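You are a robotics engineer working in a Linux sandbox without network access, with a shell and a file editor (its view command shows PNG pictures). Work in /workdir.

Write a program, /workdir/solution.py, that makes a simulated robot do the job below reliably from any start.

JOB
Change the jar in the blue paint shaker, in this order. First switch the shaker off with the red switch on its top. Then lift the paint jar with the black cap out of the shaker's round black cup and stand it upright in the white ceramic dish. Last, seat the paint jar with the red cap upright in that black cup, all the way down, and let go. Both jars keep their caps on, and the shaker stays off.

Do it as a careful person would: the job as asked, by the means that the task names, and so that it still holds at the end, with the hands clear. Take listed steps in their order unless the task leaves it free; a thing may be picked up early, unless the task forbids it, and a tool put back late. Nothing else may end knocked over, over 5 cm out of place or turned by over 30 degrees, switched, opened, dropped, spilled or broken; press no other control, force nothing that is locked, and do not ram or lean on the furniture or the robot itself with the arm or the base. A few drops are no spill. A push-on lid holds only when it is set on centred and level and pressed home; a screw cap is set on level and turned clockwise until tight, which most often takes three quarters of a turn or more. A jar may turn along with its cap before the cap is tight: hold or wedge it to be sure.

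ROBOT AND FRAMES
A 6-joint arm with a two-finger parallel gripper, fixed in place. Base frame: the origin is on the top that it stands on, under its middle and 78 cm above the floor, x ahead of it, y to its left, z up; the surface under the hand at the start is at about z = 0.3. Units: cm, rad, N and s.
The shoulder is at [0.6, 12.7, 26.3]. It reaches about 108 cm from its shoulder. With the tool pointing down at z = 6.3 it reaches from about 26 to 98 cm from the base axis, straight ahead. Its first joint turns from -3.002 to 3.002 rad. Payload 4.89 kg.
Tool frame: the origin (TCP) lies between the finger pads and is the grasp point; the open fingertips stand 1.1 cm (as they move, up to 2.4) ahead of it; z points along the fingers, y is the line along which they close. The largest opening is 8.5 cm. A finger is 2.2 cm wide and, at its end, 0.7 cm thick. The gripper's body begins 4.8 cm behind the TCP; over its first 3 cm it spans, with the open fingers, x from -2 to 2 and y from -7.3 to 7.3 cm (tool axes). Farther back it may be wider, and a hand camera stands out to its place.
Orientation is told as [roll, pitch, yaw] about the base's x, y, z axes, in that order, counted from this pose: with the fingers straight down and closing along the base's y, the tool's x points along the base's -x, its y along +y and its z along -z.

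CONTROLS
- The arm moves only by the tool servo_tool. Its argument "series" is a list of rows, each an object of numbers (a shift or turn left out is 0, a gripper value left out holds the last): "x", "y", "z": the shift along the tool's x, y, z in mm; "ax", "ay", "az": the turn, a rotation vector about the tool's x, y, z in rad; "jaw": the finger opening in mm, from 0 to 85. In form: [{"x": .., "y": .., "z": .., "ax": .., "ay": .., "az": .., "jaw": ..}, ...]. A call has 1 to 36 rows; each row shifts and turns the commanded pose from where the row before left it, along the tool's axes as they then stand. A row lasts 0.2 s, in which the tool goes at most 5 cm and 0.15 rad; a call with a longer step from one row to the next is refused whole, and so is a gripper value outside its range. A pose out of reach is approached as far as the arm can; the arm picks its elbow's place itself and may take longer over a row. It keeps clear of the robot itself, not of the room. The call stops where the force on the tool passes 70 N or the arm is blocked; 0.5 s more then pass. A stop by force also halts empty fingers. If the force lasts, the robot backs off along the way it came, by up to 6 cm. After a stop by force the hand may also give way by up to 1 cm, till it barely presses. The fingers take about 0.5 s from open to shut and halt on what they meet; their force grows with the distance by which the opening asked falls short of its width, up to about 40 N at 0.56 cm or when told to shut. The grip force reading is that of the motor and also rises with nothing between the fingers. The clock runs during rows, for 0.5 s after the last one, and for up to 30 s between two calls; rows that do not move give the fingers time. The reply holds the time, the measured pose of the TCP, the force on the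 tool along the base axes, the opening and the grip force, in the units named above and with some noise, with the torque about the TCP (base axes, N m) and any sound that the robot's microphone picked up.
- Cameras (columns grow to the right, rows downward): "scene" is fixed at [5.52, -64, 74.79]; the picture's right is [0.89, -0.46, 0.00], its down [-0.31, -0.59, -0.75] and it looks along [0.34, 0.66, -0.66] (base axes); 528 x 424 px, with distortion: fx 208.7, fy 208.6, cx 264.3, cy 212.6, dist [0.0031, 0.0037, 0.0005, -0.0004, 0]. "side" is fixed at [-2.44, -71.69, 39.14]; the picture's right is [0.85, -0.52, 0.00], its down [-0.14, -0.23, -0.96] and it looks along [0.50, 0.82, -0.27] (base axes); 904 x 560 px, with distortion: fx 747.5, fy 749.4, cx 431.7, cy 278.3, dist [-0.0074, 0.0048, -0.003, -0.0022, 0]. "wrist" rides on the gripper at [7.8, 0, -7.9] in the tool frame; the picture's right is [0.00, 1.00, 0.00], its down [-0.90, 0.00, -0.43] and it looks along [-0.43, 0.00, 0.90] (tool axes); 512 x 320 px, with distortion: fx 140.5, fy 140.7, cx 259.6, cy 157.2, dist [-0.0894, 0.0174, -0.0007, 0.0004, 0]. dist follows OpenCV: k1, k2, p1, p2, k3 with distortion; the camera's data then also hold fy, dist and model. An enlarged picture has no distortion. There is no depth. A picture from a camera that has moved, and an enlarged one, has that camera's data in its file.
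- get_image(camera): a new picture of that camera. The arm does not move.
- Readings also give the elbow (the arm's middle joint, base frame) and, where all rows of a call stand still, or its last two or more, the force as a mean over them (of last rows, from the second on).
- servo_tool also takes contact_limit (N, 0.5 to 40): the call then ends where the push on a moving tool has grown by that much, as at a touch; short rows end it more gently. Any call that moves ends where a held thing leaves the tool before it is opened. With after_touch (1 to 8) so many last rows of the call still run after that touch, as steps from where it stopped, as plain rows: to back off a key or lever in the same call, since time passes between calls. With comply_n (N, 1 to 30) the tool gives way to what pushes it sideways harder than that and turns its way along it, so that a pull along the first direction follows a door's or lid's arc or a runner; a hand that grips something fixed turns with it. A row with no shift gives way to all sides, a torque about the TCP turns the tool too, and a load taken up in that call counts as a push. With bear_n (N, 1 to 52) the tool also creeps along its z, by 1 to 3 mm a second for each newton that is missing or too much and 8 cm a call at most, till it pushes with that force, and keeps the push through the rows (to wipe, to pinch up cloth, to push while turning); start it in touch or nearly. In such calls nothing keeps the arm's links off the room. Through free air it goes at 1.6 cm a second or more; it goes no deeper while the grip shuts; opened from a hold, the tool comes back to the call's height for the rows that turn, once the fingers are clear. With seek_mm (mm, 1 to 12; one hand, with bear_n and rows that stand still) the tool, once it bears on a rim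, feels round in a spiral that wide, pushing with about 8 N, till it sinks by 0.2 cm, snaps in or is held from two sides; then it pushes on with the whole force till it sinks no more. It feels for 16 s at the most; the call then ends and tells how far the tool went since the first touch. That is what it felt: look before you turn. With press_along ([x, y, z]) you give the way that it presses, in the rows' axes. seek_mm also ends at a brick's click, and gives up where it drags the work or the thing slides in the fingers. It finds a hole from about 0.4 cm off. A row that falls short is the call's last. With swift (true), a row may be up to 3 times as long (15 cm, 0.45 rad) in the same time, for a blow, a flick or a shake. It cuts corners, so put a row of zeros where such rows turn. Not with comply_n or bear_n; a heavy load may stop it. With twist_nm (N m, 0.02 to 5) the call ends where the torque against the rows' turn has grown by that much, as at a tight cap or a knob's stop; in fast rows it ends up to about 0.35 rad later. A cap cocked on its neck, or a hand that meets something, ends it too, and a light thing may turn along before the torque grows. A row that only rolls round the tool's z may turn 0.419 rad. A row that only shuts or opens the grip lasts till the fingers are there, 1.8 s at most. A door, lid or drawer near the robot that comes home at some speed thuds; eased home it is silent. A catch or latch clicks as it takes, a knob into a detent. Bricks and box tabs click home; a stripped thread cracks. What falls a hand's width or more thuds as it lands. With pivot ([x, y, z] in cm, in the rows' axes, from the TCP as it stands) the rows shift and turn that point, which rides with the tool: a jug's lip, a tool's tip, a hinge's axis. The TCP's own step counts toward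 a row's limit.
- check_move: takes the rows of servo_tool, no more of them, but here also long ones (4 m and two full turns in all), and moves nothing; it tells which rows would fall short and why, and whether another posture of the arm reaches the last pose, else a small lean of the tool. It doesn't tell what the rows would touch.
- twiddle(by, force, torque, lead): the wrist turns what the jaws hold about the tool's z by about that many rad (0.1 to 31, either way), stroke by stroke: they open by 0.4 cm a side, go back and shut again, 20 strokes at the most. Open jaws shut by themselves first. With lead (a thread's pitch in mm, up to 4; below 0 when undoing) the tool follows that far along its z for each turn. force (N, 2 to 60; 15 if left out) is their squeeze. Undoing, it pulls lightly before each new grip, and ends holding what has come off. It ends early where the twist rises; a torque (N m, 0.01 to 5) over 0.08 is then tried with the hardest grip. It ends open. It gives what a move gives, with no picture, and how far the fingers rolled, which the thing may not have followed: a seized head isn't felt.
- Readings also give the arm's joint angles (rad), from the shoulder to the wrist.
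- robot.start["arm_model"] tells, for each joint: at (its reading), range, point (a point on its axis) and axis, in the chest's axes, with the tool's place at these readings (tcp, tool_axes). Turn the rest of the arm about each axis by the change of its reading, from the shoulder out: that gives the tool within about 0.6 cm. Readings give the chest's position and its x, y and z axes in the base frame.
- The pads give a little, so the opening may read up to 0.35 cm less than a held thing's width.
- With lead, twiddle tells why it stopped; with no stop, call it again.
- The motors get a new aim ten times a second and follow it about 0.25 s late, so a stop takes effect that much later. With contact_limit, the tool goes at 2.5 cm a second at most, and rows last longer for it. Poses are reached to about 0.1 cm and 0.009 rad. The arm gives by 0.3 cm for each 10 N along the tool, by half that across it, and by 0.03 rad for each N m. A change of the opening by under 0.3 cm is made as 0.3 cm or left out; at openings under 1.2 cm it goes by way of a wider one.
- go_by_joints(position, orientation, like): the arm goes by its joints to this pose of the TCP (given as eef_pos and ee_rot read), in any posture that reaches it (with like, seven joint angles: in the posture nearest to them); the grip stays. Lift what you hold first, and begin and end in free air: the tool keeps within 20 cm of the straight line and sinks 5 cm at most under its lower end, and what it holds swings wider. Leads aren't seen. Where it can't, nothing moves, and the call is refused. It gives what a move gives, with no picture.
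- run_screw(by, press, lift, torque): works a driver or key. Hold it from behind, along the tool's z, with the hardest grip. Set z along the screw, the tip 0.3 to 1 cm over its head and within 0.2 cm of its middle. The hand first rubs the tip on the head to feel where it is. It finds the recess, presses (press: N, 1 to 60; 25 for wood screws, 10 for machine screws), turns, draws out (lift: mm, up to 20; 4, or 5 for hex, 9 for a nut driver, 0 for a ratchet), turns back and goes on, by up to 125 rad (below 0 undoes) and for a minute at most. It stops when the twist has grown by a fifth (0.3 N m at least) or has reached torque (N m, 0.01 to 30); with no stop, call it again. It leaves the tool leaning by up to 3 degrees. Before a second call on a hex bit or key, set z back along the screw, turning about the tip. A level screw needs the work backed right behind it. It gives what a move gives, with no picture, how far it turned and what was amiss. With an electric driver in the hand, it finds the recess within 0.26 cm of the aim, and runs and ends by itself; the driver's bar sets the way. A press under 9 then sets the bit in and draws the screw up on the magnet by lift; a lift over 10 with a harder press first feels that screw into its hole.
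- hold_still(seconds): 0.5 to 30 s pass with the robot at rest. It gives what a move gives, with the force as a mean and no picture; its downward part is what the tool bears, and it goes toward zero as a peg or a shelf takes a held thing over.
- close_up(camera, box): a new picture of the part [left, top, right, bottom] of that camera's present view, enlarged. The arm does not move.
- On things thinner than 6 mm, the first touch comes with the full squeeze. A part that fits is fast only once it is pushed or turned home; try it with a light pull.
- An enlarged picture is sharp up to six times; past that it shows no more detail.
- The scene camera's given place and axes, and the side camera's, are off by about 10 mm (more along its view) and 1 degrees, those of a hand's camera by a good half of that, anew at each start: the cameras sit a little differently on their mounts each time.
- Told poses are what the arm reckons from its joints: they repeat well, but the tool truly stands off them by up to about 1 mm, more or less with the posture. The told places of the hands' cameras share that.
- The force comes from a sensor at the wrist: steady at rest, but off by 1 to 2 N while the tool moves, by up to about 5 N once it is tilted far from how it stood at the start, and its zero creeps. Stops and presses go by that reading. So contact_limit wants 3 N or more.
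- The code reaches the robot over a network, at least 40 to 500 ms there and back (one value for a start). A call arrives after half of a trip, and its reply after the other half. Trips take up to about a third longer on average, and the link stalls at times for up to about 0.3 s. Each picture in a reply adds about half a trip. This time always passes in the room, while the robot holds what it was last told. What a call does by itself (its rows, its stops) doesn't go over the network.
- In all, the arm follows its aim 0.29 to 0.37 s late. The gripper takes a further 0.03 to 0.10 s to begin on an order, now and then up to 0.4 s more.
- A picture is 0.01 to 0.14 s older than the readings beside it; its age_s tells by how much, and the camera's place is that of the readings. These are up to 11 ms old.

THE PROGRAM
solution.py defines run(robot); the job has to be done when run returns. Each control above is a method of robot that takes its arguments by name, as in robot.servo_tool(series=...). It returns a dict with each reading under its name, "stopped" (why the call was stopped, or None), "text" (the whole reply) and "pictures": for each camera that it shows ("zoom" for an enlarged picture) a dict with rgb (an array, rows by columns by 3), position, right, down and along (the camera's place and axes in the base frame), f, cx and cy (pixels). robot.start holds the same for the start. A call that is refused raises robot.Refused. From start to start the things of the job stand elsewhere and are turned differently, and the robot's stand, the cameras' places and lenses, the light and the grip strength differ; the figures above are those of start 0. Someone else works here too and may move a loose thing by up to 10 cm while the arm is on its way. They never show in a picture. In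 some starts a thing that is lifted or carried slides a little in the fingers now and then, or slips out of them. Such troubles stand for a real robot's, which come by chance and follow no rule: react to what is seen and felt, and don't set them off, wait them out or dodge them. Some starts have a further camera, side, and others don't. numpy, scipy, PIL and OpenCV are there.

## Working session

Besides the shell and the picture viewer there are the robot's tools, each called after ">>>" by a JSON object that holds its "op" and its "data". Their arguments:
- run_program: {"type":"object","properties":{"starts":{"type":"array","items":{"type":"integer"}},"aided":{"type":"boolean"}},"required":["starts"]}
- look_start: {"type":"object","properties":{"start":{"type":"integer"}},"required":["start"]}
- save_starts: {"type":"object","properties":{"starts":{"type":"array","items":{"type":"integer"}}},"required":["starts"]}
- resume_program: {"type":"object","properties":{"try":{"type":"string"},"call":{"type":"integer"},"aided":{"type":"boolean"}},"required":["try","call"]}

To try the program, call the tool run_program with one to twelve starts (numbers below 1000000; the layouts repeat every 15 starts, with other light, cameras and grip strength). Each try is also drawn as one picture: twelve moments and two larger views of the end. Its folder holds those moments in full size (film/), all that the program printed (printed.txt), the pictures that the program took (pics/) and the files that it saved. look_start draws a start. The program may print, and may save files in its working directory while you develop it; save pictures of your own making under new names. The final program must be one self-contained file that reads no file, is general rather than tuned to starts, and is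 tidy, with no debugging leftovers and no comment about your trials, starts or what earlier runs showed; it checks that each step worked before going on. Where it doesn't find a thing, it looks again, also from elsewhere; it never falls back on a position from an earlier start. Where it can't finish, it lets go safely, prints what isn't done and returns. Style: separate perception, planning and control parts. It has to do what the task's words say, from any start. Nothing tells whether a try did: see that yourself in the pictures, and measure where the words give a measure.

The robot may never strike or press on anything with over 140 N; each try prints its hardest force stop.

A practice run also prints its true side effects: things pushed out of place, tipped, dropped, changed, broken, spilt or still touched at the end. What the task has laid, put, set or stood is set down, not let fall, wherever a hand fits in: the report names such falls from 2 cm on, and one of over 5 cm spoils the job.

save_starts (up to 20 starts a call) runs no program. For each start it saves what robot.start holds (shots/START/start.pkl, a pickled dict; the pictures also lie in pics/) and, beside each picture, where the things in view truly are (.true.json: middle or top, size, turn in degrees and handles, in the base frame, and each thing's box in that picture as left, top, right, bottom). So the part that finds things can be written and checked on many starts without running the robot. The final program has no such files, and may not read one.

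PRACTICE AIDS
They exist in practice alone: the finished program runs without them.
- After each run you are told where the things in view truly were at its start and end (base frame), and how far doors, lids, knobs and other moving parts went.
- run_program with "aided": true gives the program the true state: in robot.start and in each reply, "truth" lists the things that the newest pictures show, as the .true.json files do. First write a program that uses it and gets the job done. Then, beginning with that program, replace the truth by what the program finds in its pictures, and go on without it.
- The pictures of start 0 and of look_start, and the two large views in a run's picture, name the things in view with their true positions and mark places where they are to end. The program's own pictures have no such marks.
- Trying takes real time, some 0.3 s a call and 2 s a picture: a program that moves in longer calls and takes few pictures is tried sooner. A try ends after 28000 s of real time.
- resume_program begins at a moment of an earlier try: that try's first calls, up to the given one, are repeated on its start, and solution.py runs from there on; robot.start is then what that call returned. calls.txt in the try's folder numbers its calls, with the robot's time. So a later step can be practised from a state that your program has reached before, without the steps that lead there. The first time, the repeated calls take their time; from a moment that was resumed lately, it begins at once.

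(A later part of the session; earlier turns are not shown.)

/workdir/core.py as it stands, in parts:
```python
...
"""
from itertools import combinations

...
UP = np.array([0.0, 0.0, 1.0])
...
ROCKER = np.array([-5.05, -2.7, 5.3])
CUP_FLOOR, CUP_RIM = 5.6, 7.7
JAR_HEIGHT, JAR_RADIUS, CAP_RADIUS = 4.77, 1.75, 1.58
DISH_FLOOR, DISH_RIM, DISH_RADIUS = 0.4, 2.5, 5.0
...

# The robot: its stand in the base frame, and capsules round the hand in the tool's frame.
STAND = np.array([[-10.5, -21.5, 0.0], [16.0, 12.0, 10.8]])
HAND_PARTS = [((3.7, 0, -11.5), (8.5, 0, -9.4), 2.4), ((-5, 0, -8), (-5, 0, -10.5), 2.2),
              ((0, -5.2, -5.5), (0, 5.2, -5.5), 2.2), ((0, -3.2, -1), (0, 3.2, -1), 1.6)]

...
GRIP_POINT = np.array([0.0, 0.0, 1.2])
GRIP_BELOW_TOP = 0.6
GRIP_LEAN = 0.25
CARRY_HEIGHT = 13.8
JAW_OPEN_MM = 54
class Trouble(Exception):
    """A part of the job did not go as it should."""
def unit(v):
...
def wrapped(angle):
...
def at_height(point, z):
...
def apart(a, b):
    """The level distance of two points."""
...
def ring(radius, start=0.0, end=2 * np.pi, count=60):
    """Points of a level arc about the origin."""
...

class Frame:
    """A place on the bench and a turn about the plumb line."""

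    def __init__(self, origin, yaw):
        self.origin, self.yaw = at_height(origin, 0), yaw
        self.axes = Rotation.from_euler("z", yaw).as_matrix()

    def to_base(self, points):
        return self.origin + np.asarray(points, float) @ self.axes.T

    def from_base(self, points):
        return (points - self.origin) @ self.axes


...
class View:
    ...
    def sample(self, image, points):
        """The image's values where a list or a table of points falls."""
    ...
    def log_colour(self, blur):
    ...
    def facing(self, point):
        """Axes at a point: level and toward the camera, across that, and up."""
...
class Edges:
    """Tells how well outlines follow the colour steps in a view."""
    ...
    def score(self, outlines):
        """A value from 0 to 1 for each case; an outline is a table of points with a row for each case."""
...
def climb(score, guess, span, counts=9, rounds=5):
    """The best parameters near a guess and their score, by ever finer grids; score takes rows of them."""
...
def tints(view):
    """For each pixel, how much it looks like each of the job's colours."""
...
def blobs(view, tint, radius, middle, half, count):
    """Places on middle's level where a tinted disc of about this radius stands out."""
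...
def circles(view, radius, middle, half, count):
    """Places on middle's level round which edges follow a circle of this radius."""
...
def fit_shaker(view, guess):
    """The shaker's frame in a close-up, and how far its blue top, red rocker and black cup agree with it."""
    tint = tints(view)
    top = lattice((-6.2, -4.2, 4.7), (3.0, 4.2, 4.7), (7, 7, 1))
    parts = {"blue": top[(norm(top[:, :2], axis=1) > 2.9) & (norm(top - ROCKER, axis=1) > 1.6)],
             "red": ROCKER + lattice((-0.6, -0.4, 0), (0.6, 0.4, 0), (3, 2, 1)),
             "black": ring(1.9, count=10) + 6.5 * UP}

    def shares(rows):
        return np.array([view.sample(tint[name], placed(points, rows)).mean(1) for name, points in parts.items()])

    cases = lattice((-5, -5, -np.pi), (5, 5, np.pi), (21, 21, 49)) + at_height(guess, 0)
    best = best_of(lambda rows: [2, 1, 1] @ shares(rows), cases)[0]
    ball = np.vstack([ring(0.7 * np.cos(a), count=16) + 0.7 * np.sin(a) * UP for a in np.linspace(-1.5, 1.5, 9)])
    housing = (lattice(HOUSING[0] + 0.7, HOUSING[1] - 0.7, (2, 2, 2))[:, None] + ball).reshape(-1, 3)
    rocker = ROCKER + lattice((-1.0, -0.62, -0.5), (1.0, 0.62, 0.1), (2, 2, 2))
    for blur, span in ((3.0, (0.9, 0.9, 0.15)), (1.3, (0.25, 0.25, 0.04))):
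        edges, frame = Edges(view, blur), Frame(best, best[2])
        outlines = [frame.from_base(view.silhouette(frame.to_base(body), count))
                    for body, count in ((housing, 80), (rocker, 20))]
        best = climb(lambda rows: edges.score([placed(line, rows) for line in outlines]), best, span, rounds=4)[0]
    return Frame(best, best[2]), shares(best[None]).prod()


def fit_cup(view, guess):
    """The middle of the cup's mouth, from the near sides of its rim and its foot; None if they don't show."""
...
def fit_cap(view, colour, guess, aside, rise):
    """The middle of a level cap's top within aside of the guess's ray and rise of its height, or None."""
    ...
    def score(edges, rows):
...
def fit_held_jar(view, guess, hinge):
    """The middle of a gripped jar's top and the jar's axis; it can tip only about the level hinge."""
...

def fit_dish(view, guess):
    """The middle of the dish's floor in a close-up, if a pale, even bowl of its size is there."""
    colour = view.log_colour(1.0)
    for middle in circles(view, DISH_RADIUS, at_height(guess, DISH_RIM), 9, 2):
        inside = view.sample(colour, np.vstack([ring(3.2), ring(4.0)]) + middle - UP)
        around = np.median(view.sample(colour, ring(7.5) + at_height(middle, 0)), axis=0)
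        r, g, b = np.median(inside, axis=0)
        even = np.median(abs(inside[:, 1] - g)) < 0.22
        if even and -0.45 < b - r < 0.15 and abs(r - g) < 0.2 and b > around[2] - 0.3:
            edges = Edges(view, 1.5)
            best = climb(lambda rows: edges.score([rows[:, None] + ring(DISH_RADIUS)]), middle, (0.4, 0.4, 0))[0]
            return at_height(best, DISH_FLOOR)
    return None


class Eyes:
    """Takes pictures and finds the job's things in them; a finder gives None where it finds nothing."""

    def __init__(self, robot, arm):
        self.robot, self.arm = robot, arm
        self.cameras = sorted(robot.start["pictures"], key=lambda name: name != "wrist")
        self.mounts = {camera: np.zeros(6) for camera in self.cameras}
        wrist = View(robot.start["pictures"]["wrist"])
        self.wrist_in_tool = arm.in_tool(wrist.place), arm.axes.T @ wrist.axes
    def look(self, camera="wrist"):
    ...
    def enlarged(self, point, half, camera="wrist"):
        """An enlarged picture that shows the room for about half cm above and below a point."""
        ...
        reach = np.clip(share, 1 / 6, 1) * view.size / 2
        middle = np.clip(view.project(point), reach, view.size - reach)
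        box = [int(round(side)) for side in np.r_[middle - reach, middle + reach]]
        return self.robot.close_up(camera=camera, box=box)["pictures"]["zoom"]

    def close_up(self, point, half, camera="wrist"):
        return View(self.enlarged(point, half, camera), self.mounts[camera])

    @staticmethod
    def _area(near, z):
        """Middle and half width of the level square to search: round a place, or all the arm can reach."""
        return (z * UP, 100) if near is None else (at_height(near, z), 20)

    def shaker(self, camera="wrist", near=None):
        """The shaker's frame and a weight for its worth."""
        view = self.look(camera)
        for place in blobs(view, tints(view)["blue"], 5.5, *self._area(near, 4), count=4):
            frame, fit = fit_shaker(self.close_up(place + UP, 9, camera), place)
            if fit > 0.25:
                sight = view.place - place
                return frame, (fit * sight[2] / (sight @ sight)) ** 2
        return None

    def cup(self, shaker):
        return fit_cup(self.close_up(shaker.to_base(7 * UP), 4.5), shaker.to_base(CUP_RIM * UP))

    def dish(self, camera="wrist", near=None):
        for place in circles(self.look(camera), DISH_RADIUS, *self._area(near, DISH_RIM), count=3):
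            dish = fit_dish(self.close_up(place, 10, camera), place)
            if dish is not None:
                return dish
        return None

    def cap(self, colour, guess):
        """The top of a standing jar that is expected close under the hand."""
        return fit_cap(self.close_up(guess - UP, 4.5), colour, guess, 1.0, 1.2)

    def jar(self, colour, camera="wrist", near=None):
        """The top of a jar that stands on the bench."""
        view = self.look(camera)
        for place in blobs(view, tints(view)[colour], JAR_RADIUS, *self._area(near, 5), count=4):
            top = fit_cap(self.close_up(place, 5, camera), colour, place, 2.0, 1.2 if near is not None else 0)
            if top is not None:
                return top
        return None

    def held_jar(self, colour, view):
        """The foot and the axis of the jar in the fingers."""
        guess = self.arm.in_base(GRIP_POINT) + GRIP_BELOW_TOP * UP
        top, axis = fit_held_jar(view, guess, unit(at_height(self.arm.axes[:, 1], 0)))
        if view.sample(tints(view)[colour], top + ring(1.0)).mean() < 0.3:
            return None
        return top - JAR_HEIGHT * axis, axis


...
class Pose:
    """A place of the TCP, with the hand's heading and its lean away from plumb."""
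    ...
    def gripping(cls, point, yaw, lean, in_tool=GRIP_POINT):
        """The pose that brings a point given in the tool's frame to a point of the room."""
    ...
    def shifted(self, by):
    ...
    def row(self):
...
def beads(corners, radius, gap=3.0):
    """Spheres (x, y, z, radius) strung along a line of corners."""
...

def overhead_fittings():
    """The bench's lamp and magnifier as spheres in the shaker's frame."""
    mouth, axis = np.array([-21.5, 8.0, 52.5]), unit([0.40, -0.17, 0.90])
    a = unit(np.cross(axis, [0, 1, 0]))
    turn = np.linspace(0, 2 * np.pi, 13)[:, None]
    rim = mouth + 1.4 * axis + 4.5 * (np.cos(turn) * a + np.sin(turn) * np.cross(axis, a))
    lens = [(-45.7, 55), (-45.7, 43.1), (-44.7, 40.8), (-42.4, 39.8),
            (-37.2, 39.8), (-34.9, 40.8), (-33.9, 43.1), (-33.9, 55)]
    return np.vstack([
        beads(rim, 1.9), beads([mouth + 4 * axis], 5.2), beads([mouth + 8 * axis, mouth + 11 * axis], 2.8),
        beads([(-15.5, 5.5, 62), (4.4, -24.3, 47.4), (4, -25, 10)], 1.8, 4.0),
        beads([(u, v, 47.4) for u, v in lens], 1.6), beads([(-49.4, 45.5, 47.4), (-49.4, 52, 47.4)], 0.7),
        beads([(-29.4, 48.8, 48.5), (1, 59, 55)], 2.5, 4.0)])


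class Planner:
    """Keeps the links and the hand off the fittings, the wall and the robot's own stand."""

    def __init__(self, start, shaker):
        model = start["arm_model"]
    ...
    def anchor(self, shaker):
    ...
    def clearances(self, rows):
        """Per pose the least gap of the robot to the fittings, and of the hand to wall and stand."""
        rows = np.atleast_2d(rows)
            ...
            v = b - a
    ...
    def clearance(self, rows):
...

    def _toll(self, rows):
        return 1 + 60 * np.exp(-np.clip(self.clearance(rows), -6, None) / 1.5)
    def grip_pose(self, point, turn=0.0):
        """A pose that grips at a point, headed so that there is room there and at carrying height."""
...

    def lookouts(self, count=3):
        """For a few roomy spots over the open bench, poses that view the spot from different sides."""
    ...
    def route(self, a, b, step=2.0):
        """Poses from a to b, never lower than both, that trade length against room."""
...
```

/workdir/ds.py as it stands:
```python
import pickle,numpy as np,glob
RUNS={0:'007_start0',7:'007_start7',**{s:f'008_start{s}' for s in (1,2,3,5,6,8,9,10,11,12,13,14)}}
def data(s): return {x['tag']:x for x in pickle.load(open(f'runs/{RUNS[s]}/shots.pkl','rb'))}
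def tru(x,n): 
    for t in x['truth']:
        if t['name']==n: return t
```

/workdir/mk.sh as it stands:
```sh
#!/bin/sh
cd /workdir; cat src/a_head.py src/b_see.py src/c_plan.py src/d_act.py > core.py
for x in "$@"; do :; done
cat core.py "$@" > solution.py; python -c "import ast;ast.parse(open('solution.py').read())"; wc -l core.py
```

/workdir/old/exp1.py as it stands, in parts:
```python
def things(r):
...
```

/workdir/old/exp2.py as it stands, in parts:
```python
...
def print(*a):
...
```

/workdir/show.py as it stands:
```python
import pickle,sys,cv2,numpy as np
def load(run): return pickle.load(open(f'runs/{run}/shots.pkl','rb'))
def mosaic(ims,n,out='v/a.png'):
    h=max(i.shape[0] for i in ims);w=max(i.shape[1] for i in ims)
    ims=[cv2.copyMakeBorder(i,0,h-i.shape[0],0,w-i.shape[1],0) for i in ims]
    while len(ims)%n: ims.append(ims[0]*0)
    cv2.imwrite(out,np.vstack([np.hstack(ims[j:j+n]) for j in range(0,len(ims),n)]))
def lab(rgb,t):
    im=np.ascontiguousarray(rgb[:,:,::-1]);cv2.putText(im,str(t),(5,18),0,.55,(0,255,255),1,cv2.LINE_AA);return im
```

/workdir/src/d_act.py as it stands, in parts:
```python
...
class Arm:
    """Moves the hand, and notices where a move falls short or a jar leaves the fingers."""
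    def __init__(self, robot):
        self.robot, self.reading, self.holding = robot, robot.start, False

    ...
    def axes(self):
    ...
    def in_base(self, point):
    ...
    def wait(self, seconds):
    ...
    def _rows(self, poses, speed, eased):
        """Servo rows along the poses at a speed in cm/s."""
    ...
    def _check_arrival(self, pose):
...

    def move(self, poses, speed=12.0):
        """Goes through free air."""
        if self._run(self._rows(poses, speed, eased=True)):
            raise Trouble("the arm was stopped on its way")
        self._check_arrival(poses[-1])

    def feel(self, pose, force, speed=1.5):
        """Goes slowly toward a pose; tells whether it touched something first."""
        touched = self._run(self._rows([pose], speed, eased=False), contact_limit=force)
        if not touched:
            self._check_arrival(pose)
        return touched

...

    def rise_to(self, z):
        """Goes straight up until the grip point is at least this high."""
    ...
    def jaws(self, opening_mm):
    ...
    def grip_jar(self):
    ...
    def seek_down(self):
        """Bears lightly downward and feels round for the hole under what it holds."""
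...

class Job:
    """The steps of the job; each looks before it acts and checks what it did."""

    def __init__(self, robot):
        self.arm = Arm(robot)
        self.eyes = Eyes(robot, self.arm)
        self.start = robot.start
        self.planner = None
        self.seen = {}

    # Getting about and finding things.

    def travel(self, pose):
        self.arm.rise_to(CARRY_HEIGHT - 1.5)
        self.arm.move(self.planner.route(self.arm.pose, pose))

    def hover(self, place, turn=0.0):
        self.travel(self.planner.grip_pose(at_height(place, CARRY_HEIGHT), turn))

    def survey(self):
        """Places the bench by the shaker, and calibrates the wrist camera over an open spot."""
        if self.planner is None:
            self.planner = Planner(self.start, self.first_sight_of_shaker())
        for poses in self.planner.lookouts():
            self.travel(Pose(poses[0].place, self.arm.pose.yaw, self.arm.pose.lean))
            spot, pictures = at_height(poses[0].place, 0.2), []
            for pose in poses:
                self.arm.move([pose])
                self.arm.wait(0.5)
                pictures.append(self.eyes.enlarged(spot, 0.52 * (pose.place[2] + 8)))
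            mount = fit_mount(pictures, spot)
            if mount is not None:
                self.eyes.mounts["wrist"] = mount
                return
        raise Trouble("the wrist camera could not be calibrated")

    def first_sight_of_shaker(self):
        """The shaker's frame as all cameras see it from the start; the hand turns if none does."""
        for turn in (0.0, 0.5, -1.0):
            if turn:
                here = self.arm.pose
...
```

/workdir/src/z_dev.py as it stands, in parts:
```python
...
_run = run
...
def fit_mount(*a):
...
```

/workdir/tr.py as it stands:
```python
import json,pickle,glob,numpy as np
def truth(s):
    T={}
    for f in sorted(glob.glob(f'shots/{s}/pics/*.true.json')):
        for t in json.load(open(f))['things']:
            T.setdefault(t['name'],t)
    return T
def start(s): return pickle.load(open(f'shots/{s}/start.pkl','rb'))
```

View /workdir/v/a.png

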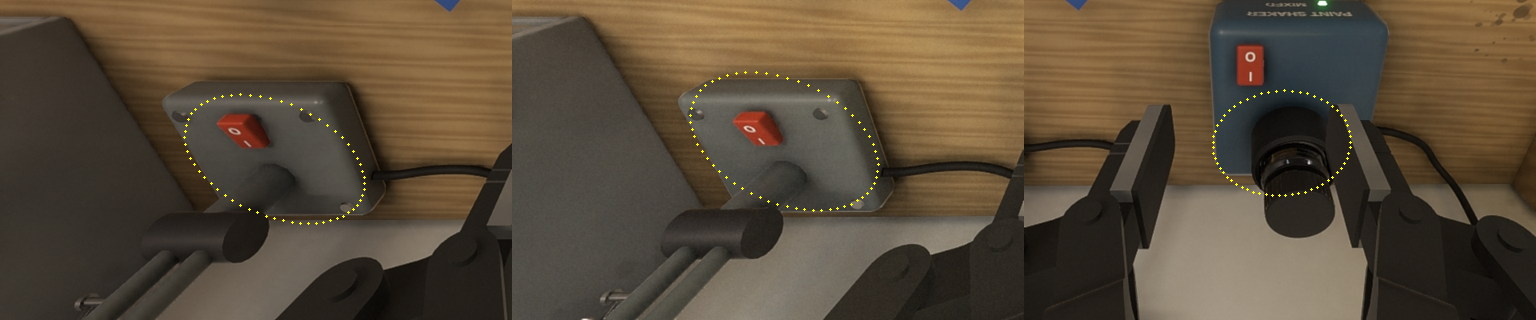

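```bash
cd /workdir; python - <<'EOF'
import re
def sub(f,a,b):
    s=open(f).read();assert a in s,(f,a);open(f,'w').write(s.replace(a,b,1))
def cut(f,a,b,new):
    s=open(f).read();i=s.index(a);j=s.index(b,i) if b else len(s);open(f,'w').write(s[:i]+new+s[j:])
H,S,P,A=('src/%s.py'%n for n in('a_head','b_see','c_plan','d_act'))
cut(H,'class Frame:',None,'''class Frame:
    """Where a thing is, and how it is turned about the plumb line."""

    def __init__(self, origin, yaw=0.0):
        self.origin, self.yaw = np.array(origin, float), yaw
        self.axes = Rotation.from_euler("z", yaw).as_matrix()

    def to_base(self, points):
        return self.origin + np.asarray(points, float) @ self.axes.T

    def from_base(self, points):
        return (points - self.origin) @ self.axes
''')
sub(S,'Edges(view, blur), Frame(best, best[2])','Edges(view, blur), Frame(at_height(best, 0), best[2])')
sub(S,'return Frame(best, best[2]), shares','return Frame(at_height(best, 0), best[2]), shares')
cut(S,'def fit_dish','class Eyes','''def fit_rim(view, guess, half_arc, span):
    """The middle of the dish's floor, if the part of its rim toward the camera shows; else None."""
    edges, arc = Edges(view, 1.5), ring(DISH_RADIUS, -half_arc, half_arc) @ view.facing(guess).T
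    best, fit = climb(lambda rows: edges.score([rows[:, None] + arc]), at_height(guess, DISH_RIM), (span, span, 0), 15)
    return at_height(best, DISH_FLOOR) if fit > 0.62 else None


def fit_dish(view, guess):
    """The middle of the dish's floor in a close-up, if a white bowl of its size is there; else None."""
    colour = view.log_colour(1.0)
    for middle in circles(view, DISH_RADIUS, at_height(guess, DISH_RIM), 9, 2):
        r, g, b = np.percentile(view.sample(colour, np.vstack([ring(3.2), ring(4.0)]) + middle - UP), 65, axis=0)
        around = np.median(view.sample(colour, ring(7.5) + at_height(middle, 0))[:, 2])
        if -0.5 < b - r < 0.15 and abs(r - g) < 0.22 and b > around + 0.05:
            return fit_rim(view, middle, np.pi, 0.5)
    return None


''')
cut(S,'    @staticmethod\n    def _area','    def held_jar','''    @staticmethod
    def _area(near, z):
        """Middle and half width of the level square to search: round a thing's last place, or all within reach."""
        return (z * UP, 100) if near is None else (at_height(near.origin, z), 22)

    def weighed_shaker(self, camera, near=None):
        """The shaker's frame, and a weight for how sure its place is."""
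        view = self.look(camera)
        for place in blobs(view, tints(view)["blue"], 5.5, *self._area(near, 4), count=4):
            frame, fit = fit_shaker(self.close_up(place + UP, 9, camera), place)
            if fit > 0.2:
                sight = view.place - place
                return frame, (fit * sight[2] / (sight @ sight)) ** 2
        return None, 0.0

    def shaker(self, camera, near=None):
        return self.weighed_shaker(camera, near)[0]

    def cup(self, shaker):
        return fit_cup(self.close_up(shaker.to_base(7 * UP), 4.5), shaker.to_base(CUP_RIM * UP))

    def dish(self, camera, near=None):
        for place in circles(self.look(camera), DISH_RADIUS, *self._area(near, DISH_RIM), count=3):
            middle = fit_dish(self.close_up(place, 10, camera), place)
            if middle is not None:
                return Frame(middle)
        return None

    def cap(self, colour, guess):
        """The top of a standing jar that is expected close under the hand."""
        return fit_cap(self.close_up(guess - UP, 4.5), colour, guess, 1.0, 1.2)

    def jar(self, colour, camera, near=None):
        """A standing jar, as a frame at the middle of its top."""
        top = None if near is None else self.cap(colour, near.origin)
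        if top is not None:
            return Frame(top)
        view = self.look(camera)
        for z in (JAR_HEIGHT, CUP_FLOOR + JAR_HEIGHT):
            for place in blobs(view, tints(view)[colour], JAR_RADIUS, *self._area(near, z), count=3):
                top = fit_cap(self.close_up(place, 5, camera), colour, place, 2.0, 0 if near is None else 2.8)
                if top is not None:
                    return Frame(top)
        return None

''')
sub(P,'''    def _toll(self''','''    def has_room(self, pose):
        return self.clearance(pose.row())[0] > -0.3

    def _toll(self''')
sub(P,'''    def lookouts(''','''    def hover_pose(self, thing):
        return self.grip_pose(at_height(thing.origin, CARRY_HEIGHT))

    def switch_pose(self, shaker, z=13.5):
        """A plumb pose whose shut fingertips are over the rocker's front end, which bears the O."""
        bearing = self.bearing(shaker.origin)
        return Pose(shaker.to_base(at_height(ROCKER - [1.5, 0, 0], z)), bearing + wrapped(shaker.yaw - bearing))

    def lookouts(''')
sub(A,'self.robot, self.reading, self.holding = robot, robot.start, False','''self.robot, self.reading = robot, robot.start
        self.holding = self.wary = False''')
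cut(A,'    def move(self','    def feel','''    def move(self, poses, speed=12.0):
        """Goes through free air; once something has been in the way, only at a feeling pace."""
        start = self.pose
        rows = self._rows(poses, 2.5 if self.wary else speed, eased=not self.wary)
        if self._run(rows, **({"contact_limit": 10} if self.wary else {})):
            self.wary, here = True, self.pose
            passed = int(np.argmin([norm(pose.place - here.place) for pose in poses]))
            self._run(self._rows(([start] + poses)[passed::-1][:3], 4.0, eased=True))
            raise Trouble("the arm was stopped on its way")
        self._check_arrival(poses[-1])

''')
cut(A,'class Job:',None,'''class Job:
    """The steps of the job; each looks before it acts and checks what it did."""

    def __init__(self, robot):
        self.start, self.arm = robot.start, Arm(robot)
        self.eyes = Eyes(robot, self.arm)
        self.planner = None
        self.finders = {"shaker": self.eyes.shaker, "dish": self.eyes.dish,
                        "black jar": partial(self.eyes.jar, "black"), "red jar": partial(self.eyes.jar, "red")}
        self.seen = {}
        self.last_taken = None

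    # Getting about and finding things.

    def travel(self, pose):
        self.arm.rise_to(CARRY_HEIGHT - 1.5)
        self.arm.move(self.planner.route(self.arm.pose, pose))

    def first_sight_of_shaker(self):
        """The shaker's frame as all cameras see it from the start; the hand turns if none does."""
        for turn in (0.0, 0.5, -1.0):
            if turn:
                here = self.arm.pose
                self.arm.creep(Pose(here.place, here.yaw + turn, here.lean))
            sights = [self.eyes.weighed_shaker(camera) for camera in self.eyes.cameras]
            best = max(sights, key=lambda sight: sight[1])[0]
            if best is not None:
                frames, weights = zip(*[(f, w) for f, w in sights if w > 0 and apart(f.origin, best.origin) < 12])
                origin = np.average([frame.origin for frame in frames], axis=0, weights=weights)
                return Frame(origin, best.yaw + np.median([wrapped(frame.yaw - best.yaw) for frame in frames]))
        raise Trouble("the shaker is not to be seen")

    def calibrate(self):
        """Finds how the wrist camera sits, by viewing a spot of the open bench from several sides."""
        for poses in self.planner.lookouts():
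            self.travel(Pose(poses[0].place, self.arm.pose.yaw, self.arm.pose.lean))
            spot, pictures = at_height(poses[0].place, 0.2), []
            for pose in poses:
                self.arm.move([pose])
                self.arm.wait(0.5)
                pictures.append(self.eyes.enlarged(spot, pose.place[2] / 2 + 4))
            mount = fit_mount(pictures, spot)
            if mount is not None:
                self.eyes.mounts["wrist"] = mount
                return
        raise Trouble("the wrist camera could not be calibrated")

    def sightings(self, name):
        """Looks for a thing with every camera, first from here and then from the lookouts."""
        for pose in [None] + [pose for poses in self.planner.lookouts() for pose in poses[::2]]:
            if pose is not None:
                self.travel(pose)
            for camera in self.eyes.cameras:
                thing = self.finders[name](camera)
                if thing is not None and self.planner.has_room(self.planner.hover_pose(thing)):
                    yield thing
        raise Trouble(f"the {name} is not to be seen")

    def approach(self, name, pose_at=None):
        """Goes over a thing, following it if it has been moved, and gives it as seen from there."""
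        pose_at = pose_at or self.planner.hover_pose
        sightings, hint = self.sightings(name), self.seen.pop(name, None)
        for _ in range(12):
            if hint is None or not self.planner.has_room(pose_at(hint)):
                hint = next(sightings)
            self.seen[name] = hint
            self.travel(pose_at(hint))
            thing = self.finders[name]("wrist", hint)
            if thing is not None and apart(thing.origin, hint.origin) < 2:
                self.seen[name] = thing
                return thing
            hint = thing
        raise Trouble(f"the {name} is not where it was seen")

    def cup(self):
        middle = self.eyes.cup(self.seen["shaker"])
        if middle is None:
            raise Trouble("the cup is not to be seen")
        return middle

    # Handling a jar.

    def pick_up(self, colour):
        """Finds a jar, takes it by its cap and lifts it to carrying height."""
        top = self.approach(f"{colour} jar").origin
        yaw = self.planner.grip_pose(top - GRIP_BELOW_TOP * UP).yaw
        self.travel(Pose.gripping(at_height(top, CARRY_HEIGHT), yaw, GRIP_LEAN))
        self.arm.creep(Pose.gripping(top + 2.6 * UP, yaw, GRIP_LEAN))
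        top = self.eyes.cap(colour, top)
        if top is None:
            raise Trouble(f"the {colour} cap is not under the hand")
        self.arm.creep(*[Pose.gripping(top + z * UP, yaw, GRIP_LEAN) for z in (2.0, -GRIP_BELOW_TOP)])
        between = self.eyes.cap(colour, top)
        if between is None or apart(between, top) > 0.7:
            raise Trouble(f"the {colour} cap is not between the fingers")
        self.arm.grip_jar()
        self.last_taken = colour, top - JAR_HEIGHT * UP
        self.arm.creep(self.arm.pose.shifted(2.6 * UP))
        self.arm.rise_to(CARRY_HEIGHT)

    def held_foot(self, colour):
        """Where the held jar's foot is, after leaning the hand to set right a jar that has tipped."""
        for _ in range(3):
            grip, here = self.arm.in_base(GRIP_POINT), self.arm.pose
            held = self.eyes.held_jar(colour)
            if held is None:
                raise Trouble(f"the {colour} jar is not seen in the fingers")
            foot, axis = held
            tipped = axis @ [np.cos(here.yaw), np.sin(here.yaw), 0]
            if abs(tipped) < 0.12:
                return foot
            self.arm.creep(Pose.gripping(grip, here.yaw, np.clip(here.lean + tipped, -0.4, 0.8)))
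        raise Trouble(f"the {colour} jar hangs askew in the fingers")

    def bring_foot(self, colour, aim):
        shift = aim - self.held_foot(colour)
        self.arm.creep(self.arm.pose.shifted(at_height(shift, 0)), self.arm.pose.shifted(shift))

    def lower_onto(self, colour, floor):
        """Lowers the held jar until it touches; tells whether its foot is then on that floor."""
        drop = self.held_foot(colour)[2] - floor + 0.8
        touched = self.arm.feel([self.arm.pose.shifted(-drop * UP)], 5, speed=1.2)
        return touched and self.held_foot(colour)[2] < floor + 0.8

    def let_go(self, colour):
        self.seen[f"{colour} jar"] = Frame(self.arm.in_base(GRIP_POINT) + GRIP_BELOW_TOP * UP)
        self.arm.jaws(JAW_OPEN_MM)
        self.arm.creep(self.arm.pose.shifted(2.6 * UP))

    def set_in_dish(self, colour):
        dish = self.approach("dish").origin
        self.bring_foot(colour, at_height(dish, DISH_RIM + 1.0))
        if fit_rim(self.eyes.close_up(dish, 9), dish, 1.5, 0.6) is None:
            raise Trouble("the dish is not under the jar")
        if not self.lower_onto(colour, DISH_FLOOR):
            raise Trouble("the jar did not come to rest on the dish's floor")
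        self.let_go(colour)

    def set_in_cup(self, colour):
        self.approach("shaker")
        self.bring_foot(colour, self.cup() + 0.9 * UP)
        for _ in range(3):
            miss = at_height(self.cup() - self.held_foot(colour), 0)
            if norm(miss) < 0.08:
                break
            self.arm.creep(self.arm.pose.shifted(miss))
        if not self.lower_onto(colour, CUP_FLOOR):
            self.arm.seek_down()
            if not self.lower_onto(colour, CUP_FLOOR):
                raise Trouble("the jar does not go down into the cup")
        self.let_go(colour)

    def check_stands(self, colour, floor, leeway):
        """Makes sure that a jar stands upright under the hand, with its foot near that point."""
        top = self.eyes.cap(colour, floor + JAR_HEIGHT * UP)
        if top is None or apart(top, floor) > leeway or abs(top[2] - JAR_HEIGHT - floor[2]) > 0.5:
            raise Trouble(f"the {colour} jar does not stand where it should")

    # The steps.

    def survey(self):
        if self.planner is None:
            self.seen["shaker"] = self.first_sight_of_shaker()
            self.planner = Planner(self.start, self.seen["shaker"])
        self.calibrate()
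        for name in ("dish", "red jar"):
            self.seen[name] = next(self.sightings(name))

    def switch_off(self):
        self.arm.jaws(0)
        shaker = self.approach("shaker", self.planner.switch_pose)
        if apart(shaker.origin, self.planner.shaker.origin) < 5:
            self.planner.anchor(shaker)
        self.arm.creep(self.planner.switch_pose(shaker, 9.0))
        pressed = self.arm.feel([self.planner.switch_pose(shaker, 7.0)], 8, speed=0.8)
        self.arm.move([self.planner.switch_pose(shaker)], speed=6)
        self.arm.jaws(JAW_OPEN_MM)
        if not pressed:
            raise Trouble("the fingers did not meet the switch")
        self.check_still()
        self.seen["black jar"] = Frame(at_height(shaker.origin, CUP_FLOOR + JAR_HEIGHT))

    def check_still(self):
        """Makes sure that the cup keeps its place over uneven spans of time."""
        cups = []
        for seconds in (0.8, 0.54, 0.61):
            self.arm.wait(seconds)
            cups.append(self.cup())
        if max(apart(a, b) for a, b in combinations(cups, 2)) > 0.1:
            raise Trouble("the shaker still runs")

    def move_black_jar(self):
        if not self.arm.holding:
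            self.pick_up("black")
        self.set_in_dish("black")
        self.check_stands("black", self.seen["dish"].origin, 1.2)

    def seat_red_jar(self):
        if not self.arm.holding:
            self.pick_up("red")
        self.set_in_cup("red")
        self.check_stands("red", at_height(self.cup(), CUP_FLOOR), 0.6)
        self.check_still()

    def back_off(self):
        if not self.arm.holding:
            self.arm.jaws(JAW_OPEN_MM)
        self.arm.rise_to(CARRY_HEIGHT)


def run(robot):
    job = Job(robot)
    steps = [("find the way about the bench", job.survey), ("switch the shaker off", job.switch_off),
             ("stand the black jar in the dish", job.move_black_jar), ("seat the red jar in the cup", job.seat_red_jar)]
    for name, step in steps:
        for attempt in range(2):
            try:
                step()
                break
            except Trouble as trouble:
                print(f"{name}: {trouble}")
                job.back_off()
        else:
            print("Not done:", name)
            return
    job.arm.rise_to(CARRY_HEIGHT)
    print("Done.")
''')
cut(A,'    def feel(self','    def rise_to','''    def feel(self, poses, force, speed):
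        """Goes slowly along poses; tells whether it touched something before the last."""
        touched = self._run(self._rows(poses, speed, eased=False), contact_limit=force)
        if not touched:
            self._check_arrival(poses[-1])
        return touched

    def creep(self, *poses):
        """Goes slowly among things, none of which it should touch."""
        if self.feel(list(poses), 8, speed=2.5):
            raise Trouble("the hand met something")

''')
cut(S,'    def held_jar',None,'''    def held_jar(self, colour):
        """The foot and the axis of the jar in the fingers."""
        guess = self.arm.in_base(GRIP_POINT) + GRIP_BELOW_TOP * UP
        view = self.close_up(guess - 2.5 * UP, 4.5)
        top, axis = fit_held_jar(view, guess, unit(at_height(self.arm.axes[:, 1], 0)))
        if view.sample(tints(view)[colour], top + ring(1.0)).mean() < 0.3:
            return None
        return top - JAR_HEIGHT * axis, axis
''')
sub(H,'from itertools','from functools import partial\nfrom itertools')
EOF
./mk.sh src/z_dev.py
cat > t15.py <<'EOF'
from dv import *
from tr import start,truth
from bench import frame
for s in (0,1,2,7,9,10):
    o,R=frame(s);F=Frame(o,np.arctan2(R[0,1],R[0,0]));P=Planner(start(s),F);T=truth(s);out=[]
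    h=lambda n:P.hover_pose(Frame(T[n]['centre']))
    for a,b in((P.lookouts()[0][-1],P.switch_pose(F)),(P.switch_pose(F),h('black paint jar')),(h('black paint jar'),h('thinner dish')),(h('thinner dish'),h('red paint jar')),(h('red paint jar'),h('black paint jar'))):
        r=P.route(a,b);X=F.from_base(np.array([p.place for p in r]))
        out.append('clr %.1f pot %.0f rinse %.0f cab %.0f z %.0f-%.0f|'%(P.clearance(np.array([p.row() for p in r])).min(),*[norm(X[:,:2]-c,axis=1).min() for c in((-14,-25),(-26,-25),(-41,35))],X[:,2].min(),X[:,2].max()))
    print(s,*out)
EOF
python t15.py
```

```text
1007 core.py
0 clr 1.0 pot 5 rinse 2 cab 51 z 14-17| clr 1.0 pot 24 rinse 31 cab 52 z 14-15| clr 2.7 pot 4 rinse 4 cab 43 z 15-15| clr 6.2 pot 32 rinse 22 cab 44 z 15-15| clr 2.1 pot 6 rinse 4 cab 48 z 15-15|
1 clr 1.0 pot 5 rinse 2 cab 51 z 14-17| clr 1.0 pot 25 rinse 31 cab 52 z 14-15| clr 2.9 pot 4 rinse 3 cab 46 z 15-15| clr 6.2 pot 32 rinse 22 cab 46 z 15-15| clr 2.3 pot 6 rinse 4 cab 48 z 15-15|
2 clr 7.5 pot 20 rinse 20 cab 35 z 14-17| clr 6.6 pot 25 rinse 31 cab 52 z 14-15| clr 7.7 pot 27 rinse 28 cab 29 z 15-15| clr 11.1 pot 32 rinse 21 cab 39 z 15-15| clr 6.6 pot 20 rinse 17 cab 45 z 15-15|
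7 clr 4.1 pot 12 rinse 10 cab 51 z 14-17| clr 4.0 pot 25 rinse 31 cab 52 z 14-15| clr 4.7 pot 9 rinse 11 cab 45 z 15-15| clr 6.7 pot 32 rinse 22 cab 45 z 15-15| clr 4.4 pot 11 rinse 12 cab 47 z 15-15|
9 clr 1.0 pot 5 rinse 2 cab 51 z 14-17| clr 1.2 pot 24 rinse 31 cab 52 z 14-15| clr 2.9 pot 3 rinse 2 cab 55 z 15-15| clr 6.2 pot 32 rinse 22 cab 47 z 15-15| clr 2.3 pot 6 rinse 4 cab 48 z 15-15|
10 clr 7.7 pot 20 rinse 20 cab 36 z 14-17| clr 7.1 pot 25 rinse 31 cab 52 z 14-15| clr 8.4 pot 26 rinse 27 cab 32 z 15-15| clr 11.1 pot 32 rinse 21 cab 41 z 15-15| clr 7.1 pot 20 rinse 17 cab 45 z 15-15|
```

```bash
cd /workdir; cat > t16.py <<'EOF'
from dv import *
from tr import start,truth
from bench import frame
seen={}
for s in range(15):
    o,R=frame(s)
    for n,t in truth(s).items():
        if n not in seen and 'foot_top_z' in t and t['foot_top_z'][1]>6.5:
            seen[n]=1;print(n,(R@(t['centre']-o))[:2].round(0),t.get('size'),t.get('foot_top_z'),t.get('tilt'))
for s in (0,9,7):
  for z in (13.8,15.8,17.8):
    o,R=frame(s);F=Frame(o,np.arctan2(R[0,1],R[0,0]));P=Planner(start(s),F);T=truth(s);out=[]
    h=lambda n:P.hover_pose(Frame(T[n]['centre'])).shifted((z-13.8)*UP)
    for a,b in((h('black paint jar'),h('thinner dish')),(h('red paint jar'),h('black paint jar'))):
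        r=P.route(a,b);X=F.from_base(np.array([p.place for p in r]));c=P.clearance(np.array([p.row() for p in r]))
        out.append('clr %.1f at %s'%(c.min(),X[c.argmin()].round(0)));out.append(str(X[::4,:2].round(0).astype(int).tolist()) if z==13.8 else '')
    print(s,z,*out)
o,R=frame(0);F=Frame(o,np.arctan2(R[0,1],R[0,0]));P=Planner(start(0),F)
print('clearance map, z=15, yaw u+90');print('    ',np.arange(-30,7,4))
for u in range(-30,3,4): print('%4d'%u,P.clearance(np.array([Pose(F.to_base([u,v,15]),F.yaw+1.2,.25).row() for v in range(-30,7,4)])).round(1))
EOF
python t16.py
```

```text
black paint jar [-0.  0.] [3.5, 3.5, 4.4] [5.6, 10.0] 0
paint shaker plug [  9.  13.] [3.6, 4.0, 4.3] [13.0, 17.0] 90
cement jar cap [  7.  38.] [3.3, 3.3, 1.2] [10.7, 11.9] 0
cement jar [  7.  38.] [4.2, 4.2, 5.3] [6.2, 11.5] 0
rinsing jar [-26. -25.] [6.4, 6.4, 8.6] [0.0, 8.6] 0
stirring stick [-13. -24.] [0.6, 0.2, 13.5] [0.8, 12.7] 29
brush pot [-14. -25.] [6.6, 6.6, 8.5] [0.0, 8.5] 0
styrene strip [  1. -38.] [1.6, 11.0, 0.3] [23.1, 23.4] 0
boom rest [-41.  27.] [0.3, 4.2, 2.7] [6.1, 8.8] 0
model fire truck [-41.  17.] [45.2, 10.1, 6.6] [1.1, 7.7] 0
truck cab [-41.  35.] [11.1, 9.9, 7.6] [2.3, 9.9] 0
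thinner bottle cap [  7.  49.] [3.0, 3.0, 1.2] [14.7, 15.9] 0
black paint jar cap [-0. -0.] [3.3, 3.3, 1.2] [9.2, 10.4] 0
0 13.8 clr 2.7 at [-1. -2. 15.] [[-1, -2], [-3, -8], [-8, -14], [-13, -19], [-19, -22], [-27, -21], [-35, -20], [-43, -18], [-50, -16], [-55, -10], [-60, -4]] clr 2.1 at [-0. -0. 15.] [[-42, -13], [-36, -17], [-31, -22], [-23, -21], [-16, -20], [-10, -17], [-5, -12], [-1, -6], [0, 0]]
0 15.8 clr 2.4 at [-1. -2. 17.]  clr 1.8 at [-0. -0. 17.] 
0 17.8 clr 1.9 at [-1. -2. 19.]  clr 1.0 at [-0. -0. 19.] 
9 13.8 clr 2.9 at [-0. -2. 15.] [[0, -2], [-3, -9], [-8, -14], [-13, -19], [-19, -23], [-27, -23], [-35, -23], [-43, -22], [-51, -22], [-58, -22], [-66, -21], [-74, -21]] clr 2.3 at [ 0. -1. 15.] [[-42, -13], [-36, -17], [-31, -22], [-23, -21], [-16, -20], [-10, -17], [-5, -12], [-1, -6]]
9 15.8 clr 2.5 at [-1. -2. 17.]  clr 1.9 at [ 0. -1. 17.] 
9 17.8 clr 2.1 at [-1. -2. 19.]  clr 1.1 at [ 0. -1. 19.] 
7 13.8 clr 4.7 at [-2. -2. 15.] [[-2, -2], [-7, -7], [-12, -12], [-18, -16], [-26, -14], [-34, -12], [-41, -11], [-49, -9], [-57, -8], [-65, -6], [-73, -5]] clr 4.4 at [-0. -0. 15.] [[-41, -12], [-33, -13], [-26, -13], [-18, -14], [-11, -13], [-6, -7], [-2, -2]]
7 15.8 clr 4.5 at [-2. -2. 17.]  clr 4.2 at [-0. -0. 17.] 
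7 17.8 clr 4.3 at [-2. -2. 19.]  clr 3.9 at [-0. -0. 19.] 
clearance map, z=15, yaw u+90
     [-30 -26 -22 -18 -14 -10  -6  -2   2   6]
 -30 [ 11.   10.4   9.2   8.    6.7   5.5   4.3   3.2   2.4   1.9]
 -26 [  9.3  10.2   9.    7.7   6.4   5.2   4.    2.9   2.1   1.6]
 -22 [ 7.7  8.4  8.8  7.5  6.2  5.   3.8  2.7  1.8  1.3]
 -18 [ 6.4  6.7  8.   7.4  6.1  4.8  3.6  2.5  1.5  0.9]
 -14 [ 5.5  5.2  6.2  7.4  6.   4.8  3.5  2.3  1.3  0.5]
 -10 [ 5.7  4.3  4.6  5.8  6.1  4.7  3.5  2.3  1.1  0.1]
  -6 [-9.   3.3  1.8  2.9  5.6  4.9  3.5  2.2  1.1 -0. ]
  -2 [-9.  -9.  -2.   0.1  3.2  5.2  3.7  2.3  1.  -0.1]
   2 [-9.  -9.  -9.  -1.6  0.   2.4  2.4  2.4  1.3 -0.1]
```

```bash
cd /workdir; cat > ed.py <<'EOF'
def sub(f,a,b):
    s=open(f).read();assert a in s,(f,a);open(f,'w').write(s.replace(a,b,1))
def cut(f,a,b,new):
    s=open(f).read();i=s.index(a);j=s.index(b,i) if b else len(s);open(f,'w').write(s[:i]+new+s[j:])
H,S,P,A=('/workdir/src/%s.py'%n for n in('a_head','b_see','c_plan','d_act'))
EOF
python - <<'EOF'
from ed import *
cut(P,'def overhead_fittings','class Planner','''def bench_obstacles():
    """What stands or hangs above carrying height at the bench, as spheres in the shaker's frame."""
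    mouth, axis = np.array([-21.5, 8.0, 52.5]), unit([0.40, -0.17, 0.90])
    a = unit(np.cross(axis, [0, 1, 0]))
    turn = np.linspace(0, 2 * np.pi, 13)[:, None]
    rim = mouth + 1.4 * axis + 4.5 * (np.cos(turn) * a + np.sin(turn) * np.cross(axis, a))
    lamp = [beads(rim, 1.9), beads([mouth + 4 * axis], 5.2), beads([mouth + 8 * axis, mouth + 11 * axis], 2.8),
            beads([(-15.5, 5.5, 62), (4.4, -24.3, 47.4), (4, -25, 5)], 1.8, 4.0)]
    lens = [(-45.7, 55), (-45.7, 43.1), (-44.7, 40.8), (-42.4, 39.8),
            (-37.2, 39.8), (-34.9, 40.8), (-33.9, 43.1), (-33.9, 55)]
    magnifier = [beads([(x, y, 47.4) for x, y in lens], 1.6), beads([(-49.4, 45.5, 47.4), (-49.4, 52, 47.4)], 0.7),
                 beads([(-29.4, 48.8, 48.5), (1, 59, 55)], 2.5, 4.0)]
    pots = [beads([(-26, -25, 6), (-14, -25, 6), (-10, -25, 11)], 3.6, 6.0)]
    truck_cab = [beads([(-41, 35, 5.5)], 5.5)]
    return np.vstack(lamp + magnifier + pots + truck_cab)


''')
sub(P,'overhead_fittings()','bench_obstacles()')
sub(P,'off the fittings, the wall','off the bench\'s obstacles, the wall')
sub(P,'robot to the fittings','robot to the obstacles')
sub(H,'((0, -3.2, -1), (0, 3.2, -1), 1.6)]','((0, -3.2, -1), (0, 3.2, -1), 1.6),\n              ((0, 0, 1), (0.9, 0, 4), 1.9)]')
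sub(H,'capsules round the hand in','capsules round the hand and a held jar in')
EOF
./mk.sh src/z_dev.py; python t15.py
```

```text
1010 core.py
0 clr 1.0 pot 10 rinse 9 cab 51 z 14-17| clr 1.0 pot 24 rinse 31 cab 52 z 14-15| clr 2.7 pot 12 rinse 11 cab 43 z 15-15| clr 6.2 pot 32 rinse 22 cab 44 z 15-15| clr 2.1 pot 11 rinse 10 cab 47 z 15-15|
1 clr 1.0 pot 10 rinse 9 cab 51 z 14-17| clr 1.0 pot 25 rinse 31 cab 52 z 14-15| clr 2.9 pot 12 rinse 11 cab 46 z 15-15| clr 6.2 pot 32 rinse 22 cab 46 z 15-15| clr 2.3 pot 11 rinse 10 cab 47 z 15-15|
2 clr 7.5 pot 20 rinse 20 cab 35 z 14-17| clr 6.6 pot 25 rinse 31 cab 52 z 14-15| clr 7.7 pot 27 rinse 28 cab 29 z 15-15| clr 11.1 pot 32 rinse 21 cab 39 z 15-15| clr 6.6 pot 20 rinse 17 cab 45 z 15-15|
7 clr 4.1 pot 16 rinse 12 cab 49 z 14-17| clr 4.0 pot 25 rinse 31 cab 52 z 14-15| clr 4.7 pot 15 rinse 15 cab 45 z 15-15| clr 6.0 pot 32 rinse 22 cab 46 z 15-15| clr 4.4 pot 15 rinse 14 cab 47 z 15-15|
9 clr 1.0 pot 10 rinse 9 cab 51 z 14-17| clr 1.2 pot 24 rinse 31 cab 52 z 14-15| clr 2.9 pot 11 rinse 11 cab 50 z 15-15| clr 6.2 pot 32 rinse 22 cab 47 z 15-15| clr 2.3 pot 11 rinse 10 cab 47 z 15-15|
10 clr 7.7 pot 20 rinse 20 cab 36 z 14-17| clr 7.1 pot 25 rinse 31 cab 52 z 14-15| clr 8.4 pot 26 rinse 27 cab 32 z 15-15| clr 11.1 pot 32 rinse 21 cab 41 z 15-15| clr 7.1 pot 20 rinse 17 cab 45 z 15-15|
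```

>>> {"op": "run_program", "data": {"starts": [9,2], "aided": true}}

```text
start 9: the program ran to its end; ended at 160 s after 142 calls; force stops 0; side effects: none; picture: runs/010_start9/film.png
truly, at the start (base frame, cm): paint shaker switch middle [74.0, 17.9, 5.1], turned to 14.0 degrees (shut -14.0, open 14.0); black paint jar middle [75.9, 23.2, 7.8], turned -39.0 degrees; thinner dish middle [38.3, -44.3, 1.2], turned 115.0 degrees; red paint jar middle [53.7, -15.5, 2.5], turned -45.0 degrees; shaker well top [75.9, 23.2, 5.6], turned -37.0 degrees; boom rest middle [27.2, 13.6, 7.5], turned -44.0 degrees; model fire truck middle [34.6, 6.4, 4.4], turned -44.0 degrees; boom extension middle [62.6, 13.8, 5.0], slid to 0.0 (shut 0.0, open 15.0); headlight bezel middle [46.2, 21.1, 0.6], turned -30.0 degrees; magnifier head middle [13.0, 29.7, 47.4], turned to -0.0 degrees (shut -15.0, open 60.0); rear left wheel middle [41.2, -4.7, 2.5], turned to -0.0 degrees (shut 0.0, open 360.0); truck cab middle [21.8, 18.7, 6.1], turned -44.0 degrees; wooden block middle [58.7, 17.7, 2.3], turned -45.0 degrees; boom middle [65.7, 10.7, 4.9], turned to 0.0 degrees (shut 0.0, open 45.0); chrome bumper middle [42.8, 28.1, 1.7], turned 48.0 degrees; paper towel middle [41.5, 26.8, 0.3], its own corners [[24.7, 28.5, 0.3], [44.3, 10.3, 0.7], [58.6, 24.8, 0.3], [38.5, 43.6, 0.3]], 100% lying open
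truly, at the end (base frame, cm): paint shaker switch middle [74.0, 17.9, 5.1], turned to -14.0 degrees (shut -14.0, open 14.0); black paint jar middle [38.2, -44.1, 2.6], turned -60.0 degrees; thinner dish middle [38.3, -44.3, 1.2], turned 115.0 degrees; red paint jar middle [75.5, 23.7, 7.9], turned 101.0 degrees; shaker well top [75.5, 23.6, 5.6], turned 118.0 degrees; red paint jar cap middle [75.4, 23.7, 9.9], turned 101.0 degrees; shaker cup middle [75.5, 23.6, 6.1], turned to 136962.8 degrees (shut 0.0, open 360.0); paint shaker middle [74.5, 22.2, 2.4], turned -45.0 degrees; bench lamp plug middle [90.0, 22.2, 15.0], turned -45.0 degrees; paint shaker plug middle [73.0, 39.1, 15.0], turned -45.0 degrees; paint shaker cord middle [72.2, 35.9, 3.7]; model ladder middle [70.2, 14.4, 0.5], turned -44.0 degrees; bench lamp cord middle [89.6, 18.9, 3.6]; boom middle [65.7, 10.7, 4.9], turned to 0.0 degrees (shut 0.0, open 45.0); boom extension middle [62.6, 13.8, 5.0], slid to 0.0 (shut 0.0, open 15.0); model ladder middle [69.0, 12.5, 0.5], turned -43.0 degrees
truly, parts that move: paint shaker switch turns from -14 (shut) to 14 (open) degrees: 14 at the start, -14 to 14 on the way, -14 at the end; boom extension slides from 0 (shut) to 150 (open) mm: 0 at the start, 0 to 0 on the way, 0 at the end; magnifier head turns from -15 (shut) to 60 (open) degrees: -0 at the start, -0 to -0 on the way, -0 at the end; rear left wheel turns from 0 (shut) to 360 (open) degrees: -0 at the start, -0 to -0 on the way, -0 at the end; boom turns from 0 (shut) to 45 (open) degrees: 0 at the start, 0 to 0 on the way, 0 at the end; shaker cup turns from 0 (shut) to 360 (open) degrees: 126887 at the start, 126887 to 136963 on the way, 136963 at the end; top drawer unit drawer slides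 from 0 (shut) to 455 (open) mm: 0 at the start, 0 to 0 on the way, 0 at the end
Done.

start 2: the program ran to its end; ended at 212 s after 296 calls; force stops 0; side effects: none; picture: runs/010_start2/film.png
truly, at the start (base frame, cm): paint shaker switch middle [40.3, -65.0, 5.1], turned to 14.0 degrees (shut -14.0, open 14.0); black paint jar middle [43.2, -70.2, 7.8], turned -52.0 degrees; thinner dish middle [54.0, 3.5, 1.2], turned -119.0 degrees; red paint jar middle [31.0, -27.0, 2.5], turned 180.0 degrees; shaker well top [43.2, -70.2, 5.6], turned -50.0 degrees; rinsing jar middle [18.0, -44.0, 4.3], turned -180.0 degrees; stirring stick middle [19.2, -57.5, 6.8], turned -176.0 degrees; stirring stick middle [18.0, -57.7, 6.6], turned 180.0 degrees; stirring stick middle [16.8, -57.5, 6.8], turned 176.0 degrees; red paint jar cap middle [31.0, -27.0, 4.5], turned 180.0 degrees; boom turntable middle [30.5, -54.0, 3.0], turned 180.0 degrees; brush pot middle [18.0, -56.0, 4.3], turned -180.0 degrees; wooden stand middle [30.5, -54.0, 1.4], turned -180.0 degrees; boom middle [41.1, -54.0, 4.9], turned to 0.0 degrees (shut 0.0, open 45.0); mixing cup middle [8.0, -32.0, 2.1], turned -180.0 degrees; styrene strip middle [4.9, -70.6, 23.2], turned 179.0 degrees
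truly, at the end (base frame, cm): paint shaker switch middle [40.3, -65.0, 5.1], turned to -14.0 degrees (shut -14.0, open 14.0); black paint jar middle [53.7, 3.4, 2.6], turned 38.0 degrees; thinner dish middle [54.0, 3.5, 1.2], turned -119.0 degrees; red paint jar middle [43.4, -70.1, 7.8], turned -165.0 degrees; shaker well top [43.3, -70.1, 5.6], turned -18.0 degrees; red paint jar cap middle [43.4, -70.1, 9.8], turned -165.0 degrees; shaker cup middle [43.3, -70.1, 6.1], turned to 80441.7 degrees (shut 0.0, open 360.0); paint shaker middle [43.0, -68.4, 2.4], turned -180.0 degrees; bench lamp plug middle [32.0, -79.3, 15.0], turned 180.0 degrees; paint shaker plug middle [56.0, -79.3, 15.0], turned 180.0 degrees; paint shaker cord middle [54.3, -76.4, 3.7]; model ladder middle [40.5, -59.8, 0.5], turned -179.0 degrees; bench lamp cord middle [30.0, -76.7, 3.6]; boom middle [41.1, -54.0, 4.9], turned to 0.0 degrees (shut 0.0, open 45.0); boom extension middle [45.5, -54.0, 5.0], slid to 0.0 (shut 0.0, open 15.0); model ladder middle [40.0, -57.6, 0.5], turned -178.0 degrees
truly, parts that move: paint shaker switch turns from -14 (shut) to 14 (open) degrees: 14 at the start, -14 to 14 on the way, -14 at the end; boom turns from 0 (shut) to 45 (open) degrees: 0 at the start, 0 to 0 on the way, 0 at the end; rear left wheel turns from 0 (shut) to 360 (open) degrees: -0 at the start, -0 to -0 on the way, -0 at the end; shaker cup turns from 0 (shut) to 360 (open) degrees: 70241.4 at the start, 70241.4 to 80441.7 on the way, 80441.7 at the end; boom extension slides from 0 (shut) to 150 (open) mm: 0 at the start, 0 to 0 on the way, 0 at the end; front left wheel turns from 0 (shut) to 360 (open) degrees: -0 at the start, -0 to -0 on the way, -0 at the end; front right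 wheel turns from 0 (shut) to 360 (open) degrees: -0 at the start, -0 to -0 on the way, -0 at the end
seat the red jar in the cup: the red jar is not where it was seen
Done.
```

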